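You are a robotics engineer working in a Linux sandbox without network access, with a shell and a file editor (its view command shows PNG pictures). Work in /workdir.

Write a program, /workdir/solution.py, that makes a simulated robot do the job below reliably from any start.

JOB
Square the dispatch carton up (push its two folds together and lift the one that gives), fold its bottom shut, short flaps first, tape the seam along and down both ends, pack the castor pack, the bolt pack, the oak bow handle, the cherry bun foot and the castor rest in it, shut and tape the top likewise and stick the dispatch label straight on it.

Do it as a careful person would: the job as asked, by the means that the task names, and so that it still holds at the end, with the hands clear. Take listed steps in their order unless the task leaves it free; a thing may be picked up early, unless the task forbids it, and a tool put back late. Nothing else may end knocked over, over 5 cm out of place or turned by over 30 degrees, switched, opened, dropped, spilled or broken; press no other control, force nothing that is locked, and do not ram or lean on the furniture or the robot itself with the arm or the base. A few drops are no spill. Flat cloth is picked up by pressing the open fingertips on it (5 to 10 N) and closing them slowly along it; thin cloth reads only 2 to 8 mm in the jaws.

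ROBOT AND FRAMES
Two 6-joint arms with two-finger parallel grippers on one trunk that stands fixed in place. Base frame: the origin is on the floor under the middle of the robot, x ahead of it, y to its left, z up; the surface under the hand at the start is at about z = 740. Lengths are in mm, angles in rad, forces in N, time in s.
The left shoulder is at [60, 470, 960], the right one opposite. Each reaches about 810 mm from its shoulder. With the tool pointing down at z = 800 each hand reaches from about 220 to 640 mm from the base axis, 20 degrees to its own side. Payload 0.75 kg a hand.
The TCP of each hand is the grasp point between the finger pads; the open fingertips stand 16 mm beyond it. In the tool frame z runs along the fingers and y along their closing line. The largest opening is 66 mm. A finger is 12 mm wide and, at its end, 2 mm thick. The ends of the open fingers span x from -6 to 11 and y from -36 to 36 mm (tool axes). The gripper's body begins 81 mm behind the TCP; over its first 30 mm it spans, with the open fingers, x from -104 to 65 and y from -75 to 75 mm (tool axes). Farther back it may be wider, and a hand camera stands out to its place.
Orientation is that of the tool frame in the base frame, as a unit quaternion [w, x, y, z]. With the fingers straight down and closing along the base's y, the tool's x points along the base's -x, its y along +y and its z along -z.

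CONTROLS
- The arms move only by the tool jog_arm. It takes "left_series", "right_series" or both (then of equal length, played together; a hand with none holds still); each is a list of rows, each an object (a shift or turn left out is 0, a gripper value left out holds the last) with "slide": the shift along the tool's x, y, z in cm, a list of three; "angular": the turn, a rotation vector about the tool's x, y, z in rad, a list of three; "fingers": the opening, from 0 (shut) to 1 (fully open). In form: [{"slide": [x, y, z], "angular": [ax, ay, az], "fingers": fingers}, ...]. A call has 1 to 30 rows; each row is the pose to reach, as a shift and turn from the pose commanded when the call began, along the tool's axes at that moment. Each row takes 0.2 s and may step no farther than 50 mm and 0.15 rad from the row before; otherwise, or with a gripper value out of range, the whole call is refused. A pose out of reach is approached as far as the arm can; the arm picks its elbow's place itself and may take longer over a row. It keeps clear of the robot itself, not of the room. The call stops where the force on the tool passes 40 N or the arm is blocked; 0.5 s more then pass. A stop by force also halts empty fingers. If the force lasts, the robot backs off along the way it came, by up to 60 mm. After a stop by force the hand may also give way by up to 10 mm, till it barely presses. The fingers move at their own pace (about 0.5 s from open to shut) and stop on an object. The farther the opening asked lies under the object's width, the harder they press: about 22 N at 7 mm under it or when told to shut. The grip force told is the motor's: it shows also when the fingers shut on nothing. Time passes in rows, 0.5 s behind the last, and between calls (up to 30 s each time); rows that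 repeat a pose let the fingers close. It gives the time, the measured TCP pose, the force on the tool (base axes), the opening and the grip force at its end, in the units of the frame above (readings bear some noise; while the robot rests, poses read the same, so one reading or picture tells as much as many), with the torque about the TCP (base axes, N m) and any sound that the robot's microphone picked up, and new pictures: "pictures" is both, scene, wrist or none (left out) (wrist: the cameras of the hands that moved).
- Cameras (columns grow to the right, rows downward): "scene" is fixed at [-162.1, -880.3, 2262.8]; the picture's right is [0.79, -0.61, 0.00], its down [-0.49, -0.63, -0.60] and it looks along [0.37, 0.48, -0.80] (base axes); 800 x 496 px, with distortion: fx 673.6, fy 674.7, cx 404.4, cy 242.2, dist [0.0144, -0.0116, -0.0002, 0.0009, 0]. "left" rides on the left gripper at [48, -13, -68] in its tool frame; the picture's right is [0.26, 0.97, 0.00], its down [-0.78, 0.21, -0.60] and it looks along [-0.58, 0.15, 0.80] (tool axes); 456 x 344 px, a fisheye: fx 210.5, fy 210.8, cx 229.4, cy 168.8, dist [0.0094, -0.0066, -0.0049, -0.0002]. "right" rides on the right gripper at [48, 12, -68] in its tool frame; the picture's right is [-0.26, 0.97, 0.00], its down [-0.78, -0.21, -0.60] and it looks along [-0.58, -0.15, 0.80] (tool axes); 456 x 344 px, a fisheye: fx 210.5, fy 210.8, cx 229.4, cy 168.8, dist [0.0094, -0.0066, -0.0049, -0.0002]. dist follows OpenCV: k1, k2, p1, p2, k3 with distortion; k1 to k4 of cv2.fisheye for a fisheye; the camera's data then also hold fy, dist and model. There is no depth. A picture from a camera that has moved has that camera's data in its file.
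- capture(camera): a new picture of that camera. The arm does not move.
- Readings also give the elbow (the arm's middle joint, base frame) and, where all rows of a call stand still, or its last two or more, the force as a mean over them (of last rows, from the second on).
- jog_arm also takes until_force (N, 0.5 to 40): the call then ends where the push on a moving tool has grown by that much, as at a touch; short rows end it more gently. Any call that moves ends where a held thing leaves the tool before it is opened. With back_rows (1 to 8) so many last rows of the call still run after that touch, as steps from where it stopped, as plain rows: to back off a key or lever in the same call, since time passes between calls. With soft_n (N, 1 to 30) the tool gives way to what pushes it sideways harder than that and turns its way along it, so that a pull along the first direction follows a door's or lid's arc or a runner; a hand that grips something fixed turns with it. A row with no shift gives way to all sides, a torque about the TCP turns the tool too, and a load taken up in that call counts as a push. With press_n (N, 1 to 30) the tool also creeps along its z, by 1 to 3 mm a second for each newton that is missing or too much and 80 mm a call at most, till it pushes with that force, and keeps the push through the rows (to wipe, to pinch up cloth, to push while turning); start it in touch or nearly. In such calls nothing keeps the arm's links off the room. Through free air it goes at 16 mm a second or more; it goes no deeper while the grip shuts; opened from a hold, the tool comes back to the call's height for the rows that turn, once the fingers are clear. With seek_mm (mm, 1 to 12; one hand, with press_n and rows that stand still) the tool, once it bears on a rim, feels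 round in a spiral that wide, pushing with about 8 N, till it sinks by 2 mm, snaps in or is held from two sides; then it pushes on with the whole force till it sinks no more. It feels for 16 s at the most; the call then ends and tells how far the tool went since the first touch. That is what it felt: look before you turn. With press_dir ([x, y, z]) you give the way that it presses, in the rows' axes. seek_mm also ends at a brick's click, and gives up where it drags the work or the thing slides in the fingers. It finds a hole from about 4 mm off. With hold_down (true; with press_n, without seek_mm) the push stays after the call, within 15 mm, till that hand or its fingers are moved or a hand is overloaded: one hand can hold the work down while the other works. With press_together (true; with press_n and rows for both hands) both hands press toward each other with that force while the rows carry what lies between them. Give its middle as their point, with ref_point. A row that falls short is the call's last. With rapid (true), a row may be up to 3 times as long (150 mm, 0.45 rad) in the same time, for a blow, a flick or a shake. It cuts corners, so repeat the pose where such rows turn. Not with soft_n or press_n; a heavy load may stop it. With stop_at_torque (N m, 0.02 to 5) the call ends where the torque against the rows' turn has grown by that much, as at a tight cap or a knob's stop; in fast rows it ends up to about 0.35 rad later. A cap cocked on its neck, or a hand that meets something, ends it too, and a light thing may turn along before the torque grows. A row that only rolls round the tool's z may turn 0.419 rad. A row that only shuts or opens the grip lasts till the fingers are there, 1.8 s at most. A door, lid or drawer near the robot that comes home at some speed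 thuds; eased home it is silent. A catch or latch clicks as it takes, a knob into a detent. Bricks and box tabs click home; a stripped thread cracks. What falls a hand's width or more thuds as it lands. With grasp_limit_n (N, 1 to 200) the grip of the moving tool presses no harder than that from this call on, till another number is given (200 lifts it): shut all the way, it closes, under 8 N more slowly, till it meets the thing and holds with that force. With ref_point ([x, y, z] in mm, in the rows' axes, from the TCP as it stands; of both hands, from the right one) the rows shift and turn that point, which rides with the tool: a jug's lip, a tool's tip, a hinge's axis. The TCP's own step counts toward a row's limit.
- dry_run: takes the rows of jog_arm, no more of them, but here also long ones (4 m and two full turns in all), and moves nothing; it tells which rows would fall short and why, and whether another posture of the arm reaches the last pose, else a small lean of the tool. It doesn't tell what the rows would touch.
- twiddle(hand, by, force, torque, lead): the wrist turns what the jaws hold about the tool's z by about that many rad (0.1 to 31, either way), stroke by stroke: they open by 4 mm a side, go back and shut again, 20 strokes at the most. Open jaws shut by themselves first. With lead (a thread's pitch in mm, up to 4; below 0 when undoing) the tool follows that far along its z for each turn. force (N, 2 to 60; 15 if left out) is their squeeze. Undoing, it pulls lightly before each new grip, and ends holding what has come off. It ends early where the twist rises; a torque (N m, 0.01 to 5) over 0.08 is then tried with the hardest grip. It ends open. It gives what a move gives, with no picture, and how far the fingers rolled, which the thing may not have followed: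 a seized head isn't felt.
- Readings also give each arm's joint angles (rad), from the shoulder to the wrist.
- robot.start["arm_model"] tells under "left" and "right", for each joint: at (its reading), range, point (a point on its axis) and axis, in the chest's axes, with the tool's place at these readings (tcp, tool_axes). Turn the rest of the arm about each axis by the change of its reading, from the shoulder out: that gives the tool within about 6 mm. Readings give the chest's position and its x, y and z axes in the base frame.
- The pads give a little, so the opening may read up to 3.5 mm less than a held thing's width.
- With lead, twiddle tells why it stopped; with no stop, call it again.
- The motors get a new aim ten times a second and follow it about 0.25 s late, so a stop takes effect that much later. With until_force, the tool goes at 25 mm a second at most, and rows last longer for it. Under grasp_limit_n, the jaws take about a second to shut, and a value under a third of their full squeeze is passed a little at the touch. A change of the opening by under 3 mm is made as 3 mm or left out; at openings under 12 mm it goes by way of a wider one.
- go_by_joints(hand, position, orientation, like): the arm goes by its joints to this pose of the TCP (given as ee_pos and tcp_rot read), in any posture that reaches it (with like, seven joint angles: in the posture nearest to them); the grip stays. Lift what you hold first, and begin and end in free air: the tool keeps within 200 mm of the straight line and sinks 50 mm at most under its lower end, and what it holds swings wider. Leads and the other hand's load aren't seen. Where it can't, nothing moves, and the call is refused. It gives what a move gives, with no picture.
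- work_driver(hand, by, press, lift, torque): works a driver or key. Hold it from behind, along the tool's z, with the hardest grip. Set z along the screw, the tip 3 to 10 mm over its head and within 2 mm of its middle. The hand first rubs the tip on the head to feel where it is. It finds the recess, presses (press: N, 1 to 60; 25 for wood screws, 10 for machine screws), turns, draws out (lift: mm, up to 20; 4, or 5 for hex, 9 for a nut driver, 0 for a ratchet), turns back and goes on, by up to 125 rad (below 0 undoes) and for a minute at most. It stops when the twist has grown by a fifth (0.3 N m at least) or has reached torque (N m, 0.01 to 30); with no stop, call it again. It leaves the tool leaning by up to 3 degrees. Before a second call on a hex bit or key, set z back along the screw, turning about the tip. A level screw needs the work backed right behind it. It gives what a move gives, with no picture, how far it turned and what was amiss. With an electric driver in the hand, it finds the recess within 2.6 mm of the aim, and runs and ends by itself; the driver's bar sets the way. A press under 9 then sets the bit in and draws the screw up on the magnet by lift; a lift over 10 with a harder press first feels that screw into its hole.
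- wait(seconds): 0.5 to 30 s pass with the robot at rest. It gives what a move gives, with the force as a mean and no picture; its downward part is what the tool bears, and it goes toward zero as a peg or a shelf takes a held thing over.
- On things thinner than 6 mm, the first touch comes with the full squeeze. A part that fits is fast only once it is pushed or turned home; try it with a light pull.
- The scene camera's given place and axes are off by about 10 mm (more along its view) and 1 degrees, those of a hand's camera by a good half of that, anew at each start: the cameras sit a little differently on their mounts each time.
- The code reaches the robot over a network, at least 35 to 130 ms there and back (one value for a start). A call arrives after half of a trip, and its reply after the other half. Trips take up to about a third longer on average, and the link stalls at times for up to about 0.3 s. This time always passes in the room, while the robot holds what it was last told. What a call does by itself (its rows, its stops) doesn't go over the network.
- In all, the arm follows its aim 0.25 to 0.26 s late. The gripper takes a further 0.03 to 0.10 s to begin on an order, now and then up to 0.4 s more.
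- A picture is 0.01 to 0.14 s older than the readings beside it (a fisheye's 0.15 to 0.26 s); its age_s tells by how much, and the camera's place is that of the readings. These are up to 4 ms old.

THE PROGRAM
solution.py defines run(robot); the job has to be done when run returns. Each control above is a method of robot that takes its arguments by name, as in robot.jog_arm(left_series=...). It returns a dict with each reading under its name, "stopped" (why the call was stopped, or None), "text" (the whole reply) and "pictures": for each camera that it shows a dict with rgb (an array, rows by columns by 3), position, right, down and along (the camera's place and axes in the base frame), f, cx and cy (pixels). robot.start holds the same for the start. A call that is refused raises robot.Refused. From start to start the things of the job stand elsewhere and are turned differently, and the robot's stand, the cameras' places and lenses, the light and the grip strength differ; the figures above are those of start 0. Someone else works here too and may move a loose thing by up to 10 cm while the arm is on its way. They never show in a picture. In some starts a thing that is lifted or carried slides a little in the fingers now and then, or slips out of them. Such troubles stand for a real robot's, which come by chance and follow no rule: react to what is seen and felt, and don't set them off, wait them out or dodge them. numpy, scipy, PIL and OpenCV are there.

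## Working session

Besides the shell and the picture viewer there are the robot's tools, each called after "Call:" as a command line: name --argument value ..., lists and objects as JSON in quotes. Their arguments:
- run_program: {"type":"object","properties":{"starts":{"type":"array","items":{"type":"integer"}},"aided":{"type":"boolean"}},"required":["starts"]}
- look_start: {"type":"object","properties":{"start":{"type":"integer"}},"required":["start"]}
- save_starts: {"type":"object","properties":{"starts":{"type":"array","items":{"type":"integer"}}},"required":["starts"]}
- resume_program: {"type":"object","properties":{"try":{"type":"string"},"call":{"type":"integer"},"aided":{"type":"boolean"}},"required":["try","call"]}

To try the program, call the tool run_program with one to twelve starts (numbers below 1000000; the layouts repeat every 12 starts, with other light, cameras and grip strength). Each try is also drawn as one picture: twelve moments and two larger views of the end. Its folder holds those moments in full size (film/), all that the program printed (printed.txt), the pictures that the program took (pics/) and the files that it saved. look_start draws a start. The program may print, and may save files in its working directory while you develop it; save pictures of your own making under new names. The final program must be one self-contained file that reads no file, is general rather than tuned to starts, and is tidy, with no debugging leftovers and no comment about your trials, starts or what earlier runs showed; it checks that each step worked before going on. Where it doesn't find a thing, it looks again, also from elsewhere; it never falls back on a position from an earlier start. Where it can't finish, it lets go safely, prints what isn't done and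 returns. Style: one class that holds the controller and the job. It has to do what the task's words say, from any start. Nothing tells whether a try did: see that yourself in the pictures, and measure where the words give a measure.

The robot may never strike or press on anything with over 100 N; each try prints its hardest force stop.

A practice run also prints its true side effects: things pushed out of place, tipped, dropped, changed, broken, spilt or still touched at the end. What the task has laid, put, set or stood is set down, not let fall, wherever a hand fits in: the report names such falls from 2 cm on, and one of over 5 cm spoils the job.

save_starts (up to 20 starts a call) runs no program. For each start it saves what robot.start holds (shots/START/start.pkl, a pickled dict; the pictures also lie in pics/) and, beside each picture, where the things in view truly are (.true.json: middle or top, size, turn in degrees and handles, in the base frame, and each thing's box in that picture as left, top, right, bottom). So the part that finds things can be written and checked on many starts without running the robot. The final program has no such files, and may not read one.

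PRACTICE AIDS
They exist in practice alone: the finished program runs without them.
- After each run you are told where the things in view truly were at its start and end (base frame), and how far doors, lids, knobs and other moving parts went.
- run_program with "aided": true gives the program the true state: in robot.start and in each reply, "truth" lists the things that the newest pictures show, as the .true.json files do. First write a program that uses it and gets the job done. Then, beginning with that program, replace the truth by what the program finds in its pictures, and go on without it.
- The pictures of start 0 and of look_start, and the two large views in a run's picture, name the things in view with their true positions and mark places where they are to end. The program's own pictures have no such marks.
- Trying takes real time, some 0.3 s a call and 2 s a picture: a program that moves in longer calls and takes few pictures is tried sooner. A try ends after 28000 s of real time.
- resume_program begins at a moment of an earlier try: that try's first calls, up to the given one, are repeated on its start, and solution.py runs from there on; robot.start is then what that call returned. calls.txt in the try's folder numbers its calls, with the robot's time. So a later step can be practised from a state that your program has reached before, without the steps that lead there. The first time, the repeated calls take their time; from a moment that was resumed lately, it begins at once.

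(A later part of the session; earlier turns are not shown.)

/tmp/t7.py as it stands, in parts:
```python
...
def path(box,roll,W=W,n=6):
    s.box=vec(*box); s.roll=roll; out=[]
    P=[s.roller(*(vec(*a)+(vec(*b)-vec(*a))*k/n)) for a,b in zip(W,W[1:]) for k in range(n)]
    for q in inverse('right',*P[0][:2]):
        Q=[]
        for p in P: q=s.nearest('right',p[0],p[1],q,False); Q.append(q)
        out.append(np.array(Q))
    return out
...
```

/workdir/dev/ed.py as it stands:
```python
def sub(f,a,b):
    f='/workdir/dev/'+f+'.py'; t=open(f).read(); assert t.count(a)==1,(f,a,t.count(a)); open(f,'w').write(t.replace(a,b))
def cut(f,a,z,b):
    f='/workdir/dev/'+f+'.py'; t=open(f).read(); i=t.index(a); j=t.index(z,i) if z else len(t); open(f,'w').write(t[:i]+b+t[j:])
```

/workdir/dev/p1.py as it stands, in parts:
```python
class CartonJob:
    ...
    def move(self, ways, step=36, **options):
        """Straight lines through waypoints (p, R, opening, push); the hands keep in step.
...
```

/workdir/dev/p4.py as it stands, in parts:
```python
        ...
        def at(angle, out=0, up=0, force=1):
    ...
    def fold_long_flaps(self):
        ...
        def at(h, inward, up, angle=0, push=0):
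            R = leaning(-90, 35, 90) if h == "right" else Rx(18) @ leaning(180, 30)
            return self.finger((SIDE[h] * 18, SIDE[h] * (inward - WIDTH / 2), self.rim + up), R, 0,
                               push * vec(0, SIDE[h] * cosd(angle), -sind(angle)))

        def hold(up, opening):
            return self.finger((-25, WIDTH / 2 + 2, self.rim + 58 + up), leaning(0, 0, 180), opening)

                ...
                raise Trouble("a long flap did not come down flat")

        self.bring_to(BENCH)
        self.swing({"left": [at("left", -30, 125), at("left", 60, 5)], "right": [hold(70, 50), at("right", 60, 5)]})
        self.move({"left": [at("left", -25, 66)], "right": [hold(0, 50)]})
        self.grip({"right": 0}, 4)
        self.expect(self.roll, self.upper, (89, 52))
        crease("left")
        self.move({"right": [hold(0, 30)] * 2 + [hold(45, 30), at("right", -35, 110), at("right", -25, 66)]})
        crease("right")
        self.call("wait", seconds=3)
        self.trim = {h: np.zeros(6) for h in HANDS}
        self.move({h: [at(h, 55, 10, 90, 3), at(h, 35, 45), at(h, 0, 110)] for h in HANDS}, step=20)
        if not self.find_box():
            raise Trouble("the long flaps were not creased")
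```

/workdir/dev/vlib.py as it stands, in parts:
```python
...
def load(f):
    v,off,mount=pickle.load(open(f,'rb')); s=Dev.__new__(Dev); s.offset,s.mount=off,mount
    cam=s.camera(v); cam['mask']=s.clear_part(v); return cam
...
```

```bash
cd /workdir; for r in runs/085_start*; do echo "== $r"; grep -E "snap|glow|in hand" $r/log.txt | awk '/in hand/{if(!p)print; p=1; next} /glow/{p=0} {print}' | cut -c1-130; done
```

```text
== runs/085_start23
   in hand [-0.9 12.1 54.7  0.8] 1.00 [-317.4   89.5  -66.1]
  >> 139 heard: snap
   glow [40. 38. 36. 38. 36. 36. 36. 36. 36. 36. 30. 33. 30. 31. 36. 32. 33.]
   in hand [ 8.1  5.1 52.4  0.5] 1.00 [-312.2  103.2    2.6]
  >> 318 heard: snap, rip, rip
  >> 334 heard: rip, snap, rip
  >> 337 heard: snap
   glow [41. 40. 39. 37. 35. 36. 34. 38. 36. 37. 30. 28. 28. 28. 38. 35. 33.]
== runs/085_start24
   in hand [ 2.5 10.5 52.8  0.7] 0.95 [-307.5   86.5  -73.5]
  >> 168 heard: snap
   glow [40. 38. 37. 37. 37. 36. 35. 33. 32. 33. 28. 31. 29. 30. 34. 33. 34.]
   in hand [ 1.4 11.2 52.5  0.7] 0.97 [-303.1   91.8   10.9]
  >> 365 heard: rip, snap, rip
  >> 366 heard: snap, rip
  >> 371 heard: snap, rip, rip
  >> 388 heard: snap
   glow [38. 36. 39. 39. 37. 37. 35. 36. 37. 36. 30. -3. 12. 23. 33. 33. 31.]
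   in hand [ 1.4 10.6 52.5  0.7] 0.98 [-303.3   92.2    9.4]
  >> 425 heard: rip, snap, rip
  >> 426 heard: snap, rip, rip
  >> 448 heard: snap
   glow [37. 37. 40. 38. 37. 37. 35. 35. 36. 35. 31. 26. 25. 21. 35. 32. 34.]
== runs/085_start26
   in hand [-0.8 13.7 54.6  1.1] 0.95 [-319.5  108.2  -66.2]
  >> 139 heard: snap
   glow [37. 37. 36. 35. 35. 34. 33. 33. 33. 33. 31. 27. 30. 28. 36. 35. 35.]
   in hand [-1.8 13.8 55.   1.1] 0.98 [-317.2  115.4   19. ]
  >> 311 heard: snap, rip, rip
  >> 327 heard: rip, snap, rip
  >> 329 heard: snap
   glow [35. 37. 37. 38. 35. 35. 34. 34. 34. 35. 30. 26. 25. 25. 34. 34. 34.]
== runs/085_start31
   in hand [-1.9  6.4 52.2  1. ] 0.96 [-232.8  183.1  -71.2]
  >> 139 heard: snap
   glow [38. 38. 35. 34. 32. 33. 32. 32. 33. 33. 35. 24. 22. 25. 34. 33. 32.]
   in hand [-1.   6.4 52.4  1. ] 0.97 [-227.   176.9   11.4]
  >> 310 heard: rip, snap, rip
  >> 311 heard: snap, rip, rip
  >> 327 heard: rip, snap, rip
  >> 328 heard: snap
   glow [33. 35. 38. 38. 40. 41. 41. 41. 37. 35. 39. 28. 30. 27. 33. 33. 33.]
== runs/085_start33
   in hand [-0.2  8.1 54.3  1.1] 1.00 [-285.1   58.6  -68.8]
  >> 142 heard: snap
   glow [38. 36. 36. 35. 34. 35. 33. 34. 33. 33. 31. 35. 35. 33. 30. 32. 30.]
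   in hand [ 1.5  7.  51.3  0.8] 1.00 [-281.4   76.1    5.8]
  >> 336 heard: snap, rip, rip
  >> 352 heard: rip, snap, rip
  >> 358 heard: snap
   glow [40. 37. 37. 35. 34. 33. 32. 33. 34. 35. 35. 31. 29. 29. 32. 28. 29.]
== runs/085_start34
   in hand [-1.1  7.8 50.9  1.8] 0.98 [-298.4  147.4  -75.4]
  >> 138 heard: snap
   glow [36. 34. 32. 30. 29. 29. 29. 29. 29. 27. 26. 31. 29. 29. 37. 36. 36.]
== runs/085_start35
   in hand [-2.7 11.7 54.   1.4] 0.97 [-305.7  101.   -66.8]
  >> 138 heard: snap
   glow [35. 35. 33. 33. 31. 32. 32. 32. 33. 34. 34. 35. 32. 33. 34. 35. 35.]
   in hand [-1.4 11.7 53.4  1.4] 0.98 [-305.4   99.1   13.5]
  >> 318 heard: snap, rip, rip
  >> 334 heard: rip, snap, rip
  >> 336 heard: snap
   glow [33. 31. 35. 34. 33. 33. 32. 33. 35. 35. 32. 30. 29. 26. 33. 33. 31.]
== runs/085_start39
   in hand [-0.9  5.7 55.9  0.7] 0.98 [-335.6  135.1  -65.5]
  >> 140 heard: snap
   glow [36. 36. 34. 34. 35. 32. 32. 31. 32. 26. 23. 26. 26. 26. 33. 34. 33.]
```

```bash
cd /workdir && python3 - <<'E'
import sys; sys.path.insert(0,'/workdir/dev')
from ed import *
sub('p4','''self.move({"right": [hold(0, 30)] * 2 + [hold(45, 30), at("right", -35, 110), at("right", -25, 66)]})''','''self.move({"right": [hold(0, 30)] * 2 + [hold(50, 30)] * 3 + [at("right", -35, 110), at("right", -25, 66)]})''')
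E
sed -n '/142 heard/,/glow/p' runs/085_start33/log.txt | cut -c1-190; python3 /tmp/sl.py 085_start33 142 150 2>&1 | cut -c1-220; cat /tmp/sl.py; cat dev/rec.py
```

```text
  >> 142 heard: snap
142 (135, -52, 44, (-10, -1)) g49 tw-8.6 true [141.  -3. -59.] model [112.  -7. -42.] F [ 3.7  2.  -4.5]
143 (170, 20, 30) g46 tw-7.1 true [196.  -5.  10.] model [170.   0.  19.] F [ 0.4 -0.3 -5.3]
  >> 145 stopped in row 9 (right hand): the arm was blocked; the commanded pose is now the measured one
  !! return_gun a move ended early: stopped in row 9 (right hand): the arm was blocked; the commanded pose is now the measured one
   fit 151 [411.5 -93.  134.1   3. ] q0.92 err [-10.5  -4.    0.1]
   in hand [ 4.8 12.2 39.8 -0.3] 0.99 [-482.5  -51.5   -2.4]
153 measured g41 tw-1.2 true [-487.  -48.   -2.] model [-482.  -52.   -2.] F [-2.8 -4.1 -4.2]
   fit 161 [413.6 -91.8 133.    2.4] q0.83 err [-8.4 -2.8 -1. ] [-1.9 -1.4  1.1] [0.9 0.3 0.3]
   view [-3.1  0.3  2.6] 0.70
   view [1.2 0.3 0.6] 0.86
   view [-1.1 -2.8  1.6] 0.83
   glow [38. 36. 36. 35. 34. 35. 33. 34. 33. 33. 31. 35. 35. 33. 30. 32. 30.]
Traceback (most recent call last):
  File "/tmp/sl.py", line 3, in <module>
    r=pickle.load(open(sys.argv[1]+'/rec.pkl','rb')); a,b=int(sys.argv[2]),int(sys.argv[3])
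                  ~~~~^^^^^^^^^^^^^^^^^^^^^^^^^^^^^
FileNotFoundError: [Errno 2] No such file or directory: '085_start33/rec.pkl'
import pickle,sys,numpy as np
np.set_printoptions(precision=0,suppress=True)
r=pickle.load(open(sys.argv[1]+'/rec.pkl','rb')); a,b=int(sys.argv[2]),int(sys.argv[3])
for i,x in list(enumerate(r,1))[a-1:b]:
    o=f"{i} t={x.get('t')} "
    h='right'
    if h+'_ee_pos' in x: o+=f"{np.array(x[h+'_ee_pos'])} F{np.array(x[h+'_force'])} w{x[h+'_grip_width']} f{x[h+'_finger_force']} {x.get('heard')} {str(x['stopped'])[:50]}"
    for t in x.get('truth') or []:
        if 'gun' in t['name']: o+=f" G{t['centre']} y{t['yaw']} t{t['tilt']}"
    print(o)
"""rec.py RUN from to : readings per call"""
import sys,pickle,numpy as np
np.set_printoptions(precision=0,suppress=True)
r=pickle.load(open(sys.argv[1]+'/rec.pkl','rb')); a,b=int(sys.argv[2]),int(sys.argv[3])
for i,x in list(enumerate(r))[a:b]:
    o=f"{i} t={x.get('t')} "
    for h in('left','right'):
        if h+'_ee_pos' in x:
            o+=f"{h[0]} {np.array(x[h+'_ee_pos'])} F{np.array(x[h+'_force'])} "
            if 'cmd' in x: o+=f"e{np.array(x[h+'_ee_pos'])-x['cmd'][h][0]} "
    for t in x.get('truth') or []:
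        if t['name']=='dispatch carton': o+=f"C{t['centre']} {t['yaw']} {t['tilt']} "
        if t['name'].endswith('left wall'): o+=f"a={t['now']} {t['centre']}"
    print(o)
```

```bash
cd /workdir && python3 /tmp/sl.py runs/085_start33 141 154 2>&1 | cut -c1-220; python3 - <<'E'
import pickle,numpy as np
np.set_printoptions(precision=0,suppress=True)
r=pickle.load(open('/workdir/runs/085_start33/rec.pkl','rb'))
for i in range(141,148): x=r[i]; print(i+1,np.degrees(x['right_joint angles']),np.array(x['right_elbow']),x.get('cmd',{}).get('right',[0])[0], np.array(x['left_ee_pos']))
E
grep -n "^ *14[45] " runs/085_start33/calls.txt | cut -c1-300; sed -n '/^\[.*fold_long_flaps/,/142 heard/p' runs/085_start33/log.txt | grep -E "^[0-9]" | head -40 | cut -c1-150
```

```text
141 t=272.7 [ 282.   73. 1042.] F[-2.  8. -1.] w23.8 f21.7 None None G[304.0, 38.0, 1016.0] y-48.0 t91
142 t=274.1 [ 275.   86. 1034.] F[-4.  1. -4.] w23.8 f22.3 snap None G[299.0, 48.0, 1013.0] y-49.0 t91
143 t=276.1 [ 258.   90. 1120.] F[ 0.  0. -5.] w23.6 f22.0 None None G[280.0, 58.0, 1088.0] y-41.0 t92
144 t=278.2 [ 258.   90. 1121.] F[ 0.  0. -6.] w23.2 f22.4 None None G[281.0, 58.0, 1089.0] y-41.0 t92
145 t=280.5 [ 415.  -22. 1139.] F[-4. -1. -6.] w22.1 f21.9 None stopped in row 9 (right hand): the arm was blocked G[458.0, -51.0, 1131.0] y-34.0 t67
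146 t=282.0 [ 414.  -21. 1145.] F[-2. -2. -6.] w22.1 f22.3 None None G[457.0, -50.0, 1137.0] y-33.0 t68
147 t=282.9 [ 414.  -21. 1145.] F[-1. -2. -5.] w22.1 f22.1 None None G[458.0, -50.0, 1138.0] y-33.0 t68
148 t=283.7 [ 415.  -22. 1149.] F[ 1.  0. -4.] w22.1 f21.7 None None G[459.0, -51.0, 1142.0] y-33.0 t68
149 t=287.6 [ 456. -305.  998.] F[-1.  0. -2.] w22.1 f22.2 None None G[484.0, -290.0, 960.0] y-3.0 t66
150 t=289.8 [ 454. -305.  997.] F[-2. -0. -3.] w22.1 f21.8 None None G[482.0, -290.0, 959.0] y-3.0 t67
151 t=None  G[482.0, -290.0, 959.0] y-3.0 t67
152 t=292.6 [ 612. -365.  969.] F[ 5.  1. -4.] w22.1 f22.0 None None G[660.0, -349.0, 963.0] y-3.0 t17
153 t=None  G[660.0, -349.0, 964.0] y-3.0 t16
154 t=295.2 [ 616. -313.  810.] F[-2. -2. -2.] w21.9 f21.5 None None G[664.0, -296.0, 806.0] y-2.0 t15
142 [ 85.  37.   0.  60. -62.  73.  37.] [  79. -244. 1165.] [ 298.   76. 1052.] [430.  -6. 938.]
143 [ 85.  33.   0.  47. -49.  76.  31.] [  79. -259. 1181.] [ 264.   81. 1159.] [429.  -6. 938.]
144 [ 85.  32.   0.  47. -49.  77.  31.] [  79. -259. 1181.] [ 264.   81. 1159.] [ 432.   -8. 1061.]
145 [ 62.  19.   0.  61. -35.  64. -34.] [ 133. -332. 1223.] 0 [ 442.   -1. 1065.]
146 [ 62.  19.   0.  61. -36.  65. -33.] [ 133. -332. 1223.] [ 415.  -27. 1166.] [ 451.    8. 1113.]
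147 [ 62.  19.   0.  61. -36.  65. -33.] [ 133. -332. 1223.] 0 [ 451.    8. 1113.]
148 [ 62.  19.   0.  60. -36.  65. -33.] [ 133. -332. 1223.] 0 [ 451.    8. 1113.]
144:144 278.2 s jog_arm
145:145 280.5 s jog_arm
109 measured g55 tw-0.2 true [-285.   70.  -70.] model [-285.   59.  -69.] F [-0.4 -0.7 -5.1]
117 measured g51 tw-0.7 true [-179.   -8.   -1.] model [-185.  -12.   -4.] F [ 1.8  2.9 -4. ]
118 (-160, -56, -35) g51 tw-0.6 true [-153.    2.  -49.] model [-159.   -3.  -52.] F [ 0.3  0.6 -2.7]
119 (-135, -52, -35, (8, 1)) g51 tw8.3 true [-136.   -1.  -67.] model [-122.   -3.  -50.] F [-6.  -1.4 -5. ]
121 measured g51 tw8.8 true [-135.   -7.  -10.] model [-117.  -10.    2.] F [-4.7 -1.7 -6.2]
122 (-134, 12, -15, (3, 3)) g48 tw-0.3 true [-104.   -8.   19.] model [-112.   -6.   19.] F [-1.6 -2.2 -4.9]
124 measured g48 tw-0.4 true [-105.   -6.   16.] model [-112.   -6.   14.] F [-1.3 -3.9 -3.3]
126 measured g49 tw1.1 true [-59.   3.  12.] model [-61.   2.  11.] F [-2.1  0.9  9.6]
130 measured g49 tw2.1 true [26.  0. 12.] model [27.  1. 10.] F [-1.2  2.   6.9]
132 measured g50 tw2.4 true [109.   3.  12.] model [109.   2.   9.] F [-2.4  1.3  2.4]
133 (135, 4, 62, (1, -4)) g49 tw-0.6 true [147.   2.  -6.] model [142.   2.  -3.] F [-5.5  3.7 -4.1]
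135 measured g49 tw-0.8 true [147.   1. -17.] model [141.  -3. -14.] F [-2.3  1.9 -3.1]
136 (135, -50, 62, (-9, -2)) g49 tw-8.1 true [137.   2. -69.] model [115.  -4. -47.] F [ 5.  -0.1 -2.7]
137 (135, -52, 52, (-7, -1)) g49 tw-8.7 true [138.   1. -74.] model [112.  -4. -54.] F [ 5.4 -5.3 -5. ]
138 (135, -52, 48, (-7, -1)) g49 tw-8.2 true [138.   2. -68.] model [112.  -3. -50.] F [ 6.8 -4.4 -2.9]
139 (135, -52, 44, (-7, -1)) g49 tw-8.2 true [141.   1. -65.] model [114.  -5. -49.] F [ 6.6 -3.9 -3.3]
140 (135, -52, 40, (-7, -1)) g50 tw-8.4 true [145.   1. -63.] model [116.  -5. -48.] F [ 7.3 -3.9 -1.6]
141 (135, -52, 36, (-7, -1)) g49 tw-8.2 true [148.  -1. -60.] model [118.  -5. -48.] F [ 7.3 -4.1 -1. ]
325 measured g52 tw-0.5 true [-286.   82.    5.] model [-281.   76.    6.] F [-0.8 -0.2 -5.9]
333 measured g48 tw-0.7 true [-181.  -12.   -1.] model [-186.  -13.   -5.] F [ 1.6  3.  -3.6]
334 (-160, -56, -35) g48 tw-0.5 true [-157.    1.  -50.] model [-161.   -0.  -53.] F [ 0.3 -0.4 -2.3]
335 (-135, -52, -35, (8, 1)) g48 tw6.6 true [-134.   -1.  -63.] model [-123.   -2.  -50.] F [-8.5 -3.3 -3.3]
337 measured g48 tw7.8 true [-135.   -2.  -15.] model [-117.   -6.   -3.] F [-6.3 -4.  -4.9]
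338 (-134, 12, -15, (3, 3)) g46 tw-0.3 true [-108.   -9.   20.] model [-113.   -6.   19.] F [-2.8 -3.3 -3.6]
340 measured g45 tw0.2 true [-109.   -5.   15.] model [-111.   -3.   14.] F [-2.1 -4.  -4.3]
342 measured g47 tw1.3 true [-62.   1.  11.] model [-62.   2.  11.] F [-2.1  0.7  9.3]
346 measured g48 tw2.5 true [25.  1. 11.] model [26.  2.  9.] F [-1.8  2.6  6.7]
348 measured g48 tw2.4 true [110.   5.  10.] model [110.   5.   8.] F [-2.9  3.4  2.2]
349 (135, 4, 62, (1, -4)) g49 tw-0.6 true [148.   9.  -6.] model [142.   3.  -3.] F [-4.3  3.3 -3.3]
351 measured g49 tw-0.7 true [147.   7. -17.] model [141.   3. -13.] F [ 0.9 -0.2 -3.5]
352 (135, -50, 62, (-9, -2)) g50 tw-9.1 true [138.   5. -72.] model [115.  -4. -46.] F [ 4.9  0.  -2.5]
353 (135, -52, 52, (-7, -1)) g51 tw-9.3 true [140.   9. -75.] model [111.  -2. -54.] F [ 6.9 -3.3 -5.4]
354 (135, -52, 48, (-7, -1)) g50 tw-9.5 true [143.   6. -71.] model [112.  -2. -50.] F [ 6.8 -2.8 -3.7]
355 (135, -52, 44, (-7, -1)) g51 tw-9.7 true [147.   6. -69.] model [114.  -3. -50.] F [ 6.8 -3.6 -3.6]
356 (135, -52, 40, (-7, -1)) g50 tw-9.0 true [148.   5. -66.] model [117.  -3. -49.] F [ 7.5 -3.2 -2.7]
357 (135, -52, 36, (-7, -1)) g50 tw-8.9 true [150.   5. -62.] model [118.  -3. -47.] F [ 7.2 -3.9 -2.3]
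358 (135, -52, 44, (-10, -1)) g50 tw-9.2 true [142.   0. -60.] model [111.  -8. -43.] F [ 2.8  2.6 -1.4]
359 (170, 20, 30) g47 tw-7.9 true [200.  -4.   9.] model [170.  -2.  19.] F [ 0.1 -0.8 -6.4]
362 measured g39 tw-3.7 true [-495.  -31.   81.] model [-488.  -33.   77.] F [-0.  -0.6 -2.3]
384 shut l [ 34.   8. 132.] F[ 4. -1. -1.] r [-469.   67.  -21.] F[5. 6. 6.] label (array([-490.,   40.,  -20.]), 61, 0)
```

```bash
cd /workdir && for r in runs/085_start*; do echo "== $r"; grep -A1 -E "heard: snap$" $r/log.txt | grep -E "^[0-9]" | cut -c1-130; done; grep -n "def gap" -A10 dev/p0.py; grep -n "OUTLINE" -A3 dev/p0.py | head -30
```

```text
== runs/085_start23
139 (135, -52, 44, (-7, -1)) g59 tw-4.3 true [139.   9. -60.] model [119.  -2. -54.] F [ 7.7 -4.2 -4.7]
337 (135, -52, 44, (-7, -1)) g56 tw-5.1 true [137.   4. -65.] model [119.  -1. -55.] F [ 7.  -2.4 -5.1]
== runs/085_start24
168 (135, -52, 44, (-10, -1)) g61 tw-10.5 true [143.  20. -59.] model [107.  -7. -41.] F [ 2.6  3.7 -3. ]
388 (135, -52, 44, (-10, -1)) g59 tw-10.0 true [142.  18. -60.] model [109.  -7. -42.] F [ 2.8  3.1 -0.8]
448 (135, -52, 44, (-10, -1)) g57 tw-8.1 true [140.   6. -60.] model [105.  -6. -44.] F [ 1.5  3.  -2.4]
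== runs/085_start26
139 (135, -52, 44, (-7, -1)) g59 tw-3.8 true [139.  12. -63.] model [119.  -2. -54.] F [ 8.2 -3.7 -4.5]
329 (135, -52, 48, (-7, -1)) g56 tw-5.6 true [136.   7. -68.] model [117.  -0. -56.] F [ 6.8 -3.9 -6.2]
== runs/085_start31
139 (135, -52, 44, (-7, -1)) g46 tw-6.8 true [138.  -6. -63.] model [116.  -3. -49.] F [ 6.4 -4.5 -1.9]
328 (135, -52, 52, (-7, -1)) g57 tw-8.2 true [137.  11. -73.] model [112.  -0. -54.] F [ 5.7 -2.8 -6.4]
== runs/085_start33
142 (135, -52, 44, (-10, -1)) g49 tw-8.6 true [141.  -3. -59.] model [112.  -7. -42.] F [ 3.7  2.  -4.5]
358 (135, -52, 44, (-10, -1)) g50 tw-9.2 true [142.   0. -60.] model [111.  -8. -43.] F [ 2.8  2.6 -1.4]
== runs/085_start34
138 (135, -52, 48, (-7, -1)) g46 tw-8.5 true [139.   5. -70.] model [113.  -3. -52.] F [ 7.  -5.  -3.7]
== runs/085_start35
138 (135, -52, 48, (-7, -1)) g62 tw-6.8 true [139.  18. -66.] model [115.  -3. -53.] F [ 7.1 -4.8 -4.4]
336 (135, -52, 48, (-7, -1)) g60 tw-6.8 true [136.  17. -68.] model [115.  -1. -55.] F [ 7.6 -4.  -6.3]
== runs/085_start39
140 (135, -52, 40, (-7, -1)) g53 tw-4.5 true [137.  -6. -60.] model [121.  -2. -53.] F [ 8.3 -4.8 -4.9]
144:def gap(points, place, bulk):
145-    """How far points stay from a block on the table: half length, half width and height."""
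146-    return np.max(np.abs((points - vec(*place[:2], TABLE)) @ Rz(place[2])) - bulk, 1).min()
147-
148-
149-def at_tip(p, R, *rest):
150-    """Waypoint that puts the fingertips, not the TCP, at p."""
151-    return (p - TIP * R[:, 2], R, *rest)
152-
153-
154-# ---------------------------------------------------------------- pictures
92:HAND_OUTLINE = np.array([(x, y * s, z) for s in (-1, 1) for x, y, z in (
93-    (0, 36, 16), (0, 45, -35), (0, 75, -81), (0, 75, -115), (-104, 25, -81), (-104, 25, -125),
94-    (65, 25, -65), (65, 25, -110), (0, 35, -200))], float)
95-
--
378:GUN_OUTLINE = np.array([(u, v, w) for u, v in ((191, -44), (75, 79), (130, 27), (20, 27), (-115, 0))
379-                        for w in (-29, 29)], float)
380-LABEL, LABEL_HEIGHT, WHITE = vec(114, 76), 815.0, (0, 0, 0.5)
381-PINCH, LABEL_ACROSS = 14.0, 43.0    # how far the fingers reach onto it, and its place beside the seam
```

```bash
cd /workdir && sed -n 75,200p dev/p2.py; cat dev/p7.py
```

```text
        start = np.concatenate([np.r_[self.offset[h] * 1000, self.mount[h]] for h in HANDS] + [flat])
        fit = least_squares(errors, start, loss="soft_l1", f_scale=2, max_nfev=8, diff_step=None)
        for h, (zeros, mount) in zip(HANDS, fit.x[:24].reshape(2, 2, 6)):
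            self.offset[h], self.mount[h] = zeros / 1000, mount
        return fit.x[24:], np.abs(fit.fun[39:]).reshape(-1, 6).max(1)

    def calibrate_from(self, views):
        fingers = {h: self.find_fingers([v for v in views if v["hand"] == h]) for h in HANDS}
        flat, _ = self.adjust(fingers, [], np.zeros(3))
        flat, sights, misfit = self.find_flat(views[0]), [], [np.inf]
        for view in views:
            sight = self.sight_flat(view, flat)
            if sight[2] > 0.6:
                sights.append(sight)
                flat, misfit = self.adjust(fingers, sights, flat)
        if any(sum(s[0]["hand"] == h for s in sights) < 3 for h in HANDS) or np.median(misfit) > 3:
            return None
        return flat

    def calibrate(self):
        """Look at the flat carton from several sides: that gives its place and the arms' errors."""
        for h in HANDS:
            with suppress(Trouble):
                self.jump(h, self.posture(h, [(self.pose(h)[0] + 30 * Z, DOWN)])[1])
        target = vec(440, -40, TABLE)
        for higher in (0, 25, -20):
            views = []
            for pair in zip(VIEWS, VIEWS[::-1]):
                self.swing({h: [self.view_pose(h, target, vec(x, y * SIDE[h], z + higher), head * SIDE[h])]
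                            for h, (x, y, z, head) in zip(HANDS, pair)}, hold=1)
                views += [self.look(h) for h in HANDS]
                if len(views) == 2:
                    flat = self.find_flat(views[0])
                    target[:2] = np.clip(flat[:2] - 85 * Rz(flat[2])[:2, 1], (360, -100), (520, 10))
            flat = self.calibrate_from(views)
            if flat is not None:
                return flat
        raise Trouble("the flat carton was not found")


    # ------------------------------------------------------------ looking

    def sight(self, h):
        view = self.look(h)
        return dict(self.camera(view), mask=self.clear_part(view))

    def peek(self, target, eyes, up=15):
        """Pictures of a target from each hand's eye point, or from as near to it as the arm gets."""
        def merit(h, way):
            room = gap(way[0] + HAND_OUTLINE @ way[1].T, self.box, self.bulk)
            return self.posture(h, [way])[0] - 0.1 * way[1][2, 2] + min(0, room - 40) / 50

        def pose(h):
            for nearer in range(0, 121, 30):
                eye = eyes[h] + nearer * unit((shoulder(h) - eyes[h]) * (1, 1, 0))
                way = max((self.view_pose(h, target, eye, head, up) for head in range(-135, 136, 15)),
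                          key=lambda way: merit(h, way))
                if self.posture(h, [way])[2] > 0:
                    break
            return way

        self.swing({h: [(*pose(h), self.goal[h][2] if self.holds(h) else FULL_OPEN)] for h in eyes}, hold=1)
        return [self.sight(h) for h in eyes]

    def match_box(self, cams, roll, bends):
        """The pose at which the carton in a given state suits the pictures best, and how well."""
        def model(x):
            return carton(x, roll, bends)

        best = (np.r_[self.box, self.rack], 0)
        for span, turn in ((30, 8), (120, 32)):
            x = search(cams, model, np.r_[self.box, self.rack], TAN, span, np.linspace(-turn, turn, 9))
            x = search(cams, model, x, TAN, 18, (-4, -2, 0, 2, 4))
            loose = 0.1 if bends[0, 1] > 80 else 10
            best = max(best, fit(cams, model, x, TAN, vec(30, 30, 10, loose)), key=lambda b: b[1])
            if best[1] > 0.7:
                break
        self.showfit(cams, model, best)
        return best

    def expect(self, roll, end=0, bends=None):
        """Note the state that a step is about to give the carton; the next look has to confirm it."""
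        self.former = self.former or (self.roll, self.bends.copy())
        self.roll = roll
        if bends:
            self.bends[end] = bends

    def fit_box(self, cams):
        """Bring what is known of the carton into line with pictures; tells whether they show it."""
        state = self.roll, self.bends
        x, share = self.match_box(cams, *state)
        if self.former and share < 0.85:
            other, rival = self.match_box(cams, *self.former)
            if rival > share + 0.03:
                x, share, state = other, rival, self.former
        if share > 0.55:
            self.box, self.rack, (self.roll, self.bends), self.former = x[:3], x[3], state, None
        return share > 0.55

    def find_box(self):
        """Look at the carton with the empty hands; tells whether it is as and where it was expected."""
        box, roll, bends = self.box, self.roll, self.bends.copy()
        if self.gun_rest and self.holds("right"):
            self.swing({"right": [self.gun_park]})
        for back, side, high in ((70, 200, 170), (20, 260, 120), (120, 240, 200)):
            top = vec(*np.clip(self.box[:2], (350, -110), (480, 60)), TABLE + self.bulk[2])
            eyes = {h: top + vec(-back, side * SIDE[h], high) for h in HANDS if not self.holds(h)}
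            if self.fit_box(self.peek(top - self.bulk[2] / 2 * Z, eyes)):
                return self.roll == roll and (self.bends == bends).all() and norm(self.box[:2] - box[:2]) < 22
        raise Trouble("the carton is not where and how it should be")

    # ------------------------------------------------------------ the label

    def find_label(self):
        spot = self.find_thing("label", label_solids, WHITE, ((540, -500), (660, -460), (420, -530), (560, -390)))
        eye = vec(min(spot[0] - 70, 620), spot[1], 1010)
        cams = self.peek(vec(*spot[:2], LABEL_HEIGHT), {"right": eye}, 18)
        closer, share = self.locate(cams, label_solids, spot, WHITE, 30, 0)
        self.P('   near', closer, share)
        return closer if share > 0.65 else spot

    @staticmethod
    def peeling(spot, roll):
        """The way to pinch the end of the label that sticks out of its feeder, and to peel it off."""
        ahead, R = Rz(spot[2]) @ X, leaning(spot[2], np.interp(spot[0], (430, 450), (51, 62)), roll)
        tip = vec(*spot[:2], LABEL_HEIGHT) - (LABEL[0] / 2 - PINCH) * ahead
        return [at_tip(tip + along * ahead + up * Z, R, opening) for along, up, opening in (
            (-32, 70, 36), (-25, 7, 36), (0, 4, 36), (4, 16, 0), (50, 85, 0), (50, 150, 0))]

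    def laying(self, roll, aside=0, skew=0):
        """The way to lay the label down from its free end on, and to draw the fingers off it."""
        R = Ry(32) @ Rz(-skew) @ Ry(-32) @ leaning(0, 58, roll)
        return [self.finger((along, LABEL_ACROSS - aside, self.rim + up), R, opening)
                for along, up, opening in ((-12, 100, 0), (-12, 68, 0), (-25, 51, 0), (-35, 32, 0),
                                           (-41, 11, 0), (-43, 11, 9), (-85, 16, 9), (-100, 70, 9))]

    def measure_label(self):
        """By how far the label over the carton hangs aside and askew in the right hand's fingers."""
        def model(x):
            return [block(*LABEL, 0.5) @ (S @ Ry(43) @ Rz(x[2])).T + vec(*x[:2], middle[2])]

        S, cams = Rz(self.box[2]), [self.sight("left")]
        middle = self.tip("right") + S @ vec(30, 0, -27)
        x = search(cams, model, np.r_[middle[:2], 0], WHITE, 24, range(-24, 25, 4))
        x, share = fit(cams, model, x, WHITE, vec(10, 10, 10), (12, 6, 3), 4)
        self.P('   hangs', S[:2, :2].T @ (x[:2] - middle[:2]), '%.1f q%.2f' % (x[2], share))
        if share < 0.3:
            self.forget_load("right")
            raise Trouble("the label is not in the fingers")
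        return (x[:2] - middle[:2]) @ S[:2, 1] - (LABEL[0] / 2 - PINCH) * sind(x[2]), x[2]

    def take_label(self):
        h, spot = "right", self.find_label()
        roll = max((90, -90), key=lambda roll: min(
            self.posture(h, way)[0] for way in (self.peeling(spot, roll), self.laying(roll))))
        ways = self.peeling(spot, roll)
        self.swing({h: ways})
        self.move({h: ways[1:2]}, step=20)
        self.make_up(h, (1, 1, 1))
        self.move({h: ways[2:3]}, step=10)
        self.grip({h: 0}, 4); LB(self, 'shut')
        self.move({h: ways[3:]}, step=10)
        self.trim[h] = np.zeros(6)
        self.carried[h], self.label_roll = grid([-38, 38], [-30, 30], [TIP + 80]), roll

    def dab(self, along, up=0, push=0, opening=0):
        return self.finger((along, LABEL_ACROSS, self.rim + 5 + up), leaning(180, 36), opening, (0, 0, -push))

    def dabs(self, spots, opening):
        return [self.dab(along, *way, opening) for along in spots for way in ((12, 0), (0, 0), (0, 8), (0, 0), (12, 0))]

    def lay_label(self):
        """The left hand presses the free end down and holds it while the right one lets go."""
        dab = self.dab
        self.swing({"right": self.laying(self.label_roll), "left": [dab(100, 105, 0, FULL_OPEN), dab(30), dab(-45)]},
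                   hold=1)
        self.make_up("right", (1, 1, 1)); LB(self, 'over')
        ways = self.laying(self.label_roll, *self.measure_label())
        self.move({"right": ways[1:5]}, step=10); LB(self, 'lay')
        self.move({"left": [dab(40, 25)]}, step=20)
        self.make_up("left")
        self.move({"left": self.dabs((45, 25), 0) + [dab(5, 15), dab(5), dab(5, 0, 8)]}, step=12); LB(self, 'pressed')
        self.label_laid = True
        self.forget_load("right")
        self.grip({"right": 9})
        self.move({"right": ways[5:]}, step=10); LB(self, 'off')
        self.move({"left": [dab(5), dab(5, 30)]}, step=12)

    def rub_label(self):
        ways = self.dabs((-15, -32, -48), 0) + self.dabs((-48, -24, 0, 24, 48), 54) + [self.dab(60, 90, 0, 54)]
        self.swing({"left": [self.dab(5, 30), self.dab(-48), self.dab(48)]})
        self.move({"left": ways}, step=12); LB(self, 'wiped')
        self.trim = {h: np.zeros(6) for h in HANDS}

    def label_skew(self):
        """By how many degrees the label on the carton lies askew."""
        def model(x):
            return lying([block(*LABEL, 0.5)], x, TABLE + self.rim + BOARD)

        self.find_box()
        place = self.finger((0, LABEL_ACROSS, self.rim), DOWN)[0] - TIP * Z
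        cams = self.peek(place, {"left": place + vec(-20, 60, 210)})
        x = search(cams, model, np.r_[place[:2], self.box[2]], WHITE, 60, range(-40, 41, 8))
        x, share = fit(cams, model, x, WHITE, vec(20, 20, 10), (8, 4, 3), 5)
        self.P('   label', self.on_box(np.r_[x[:2], 0]), x[2] - self.box[2], share)
        if share < 0.5:
            self.label_laid = False
            raise Trouble("the label is not on the carton")
        return abs(x[2] - self.box[2])
```

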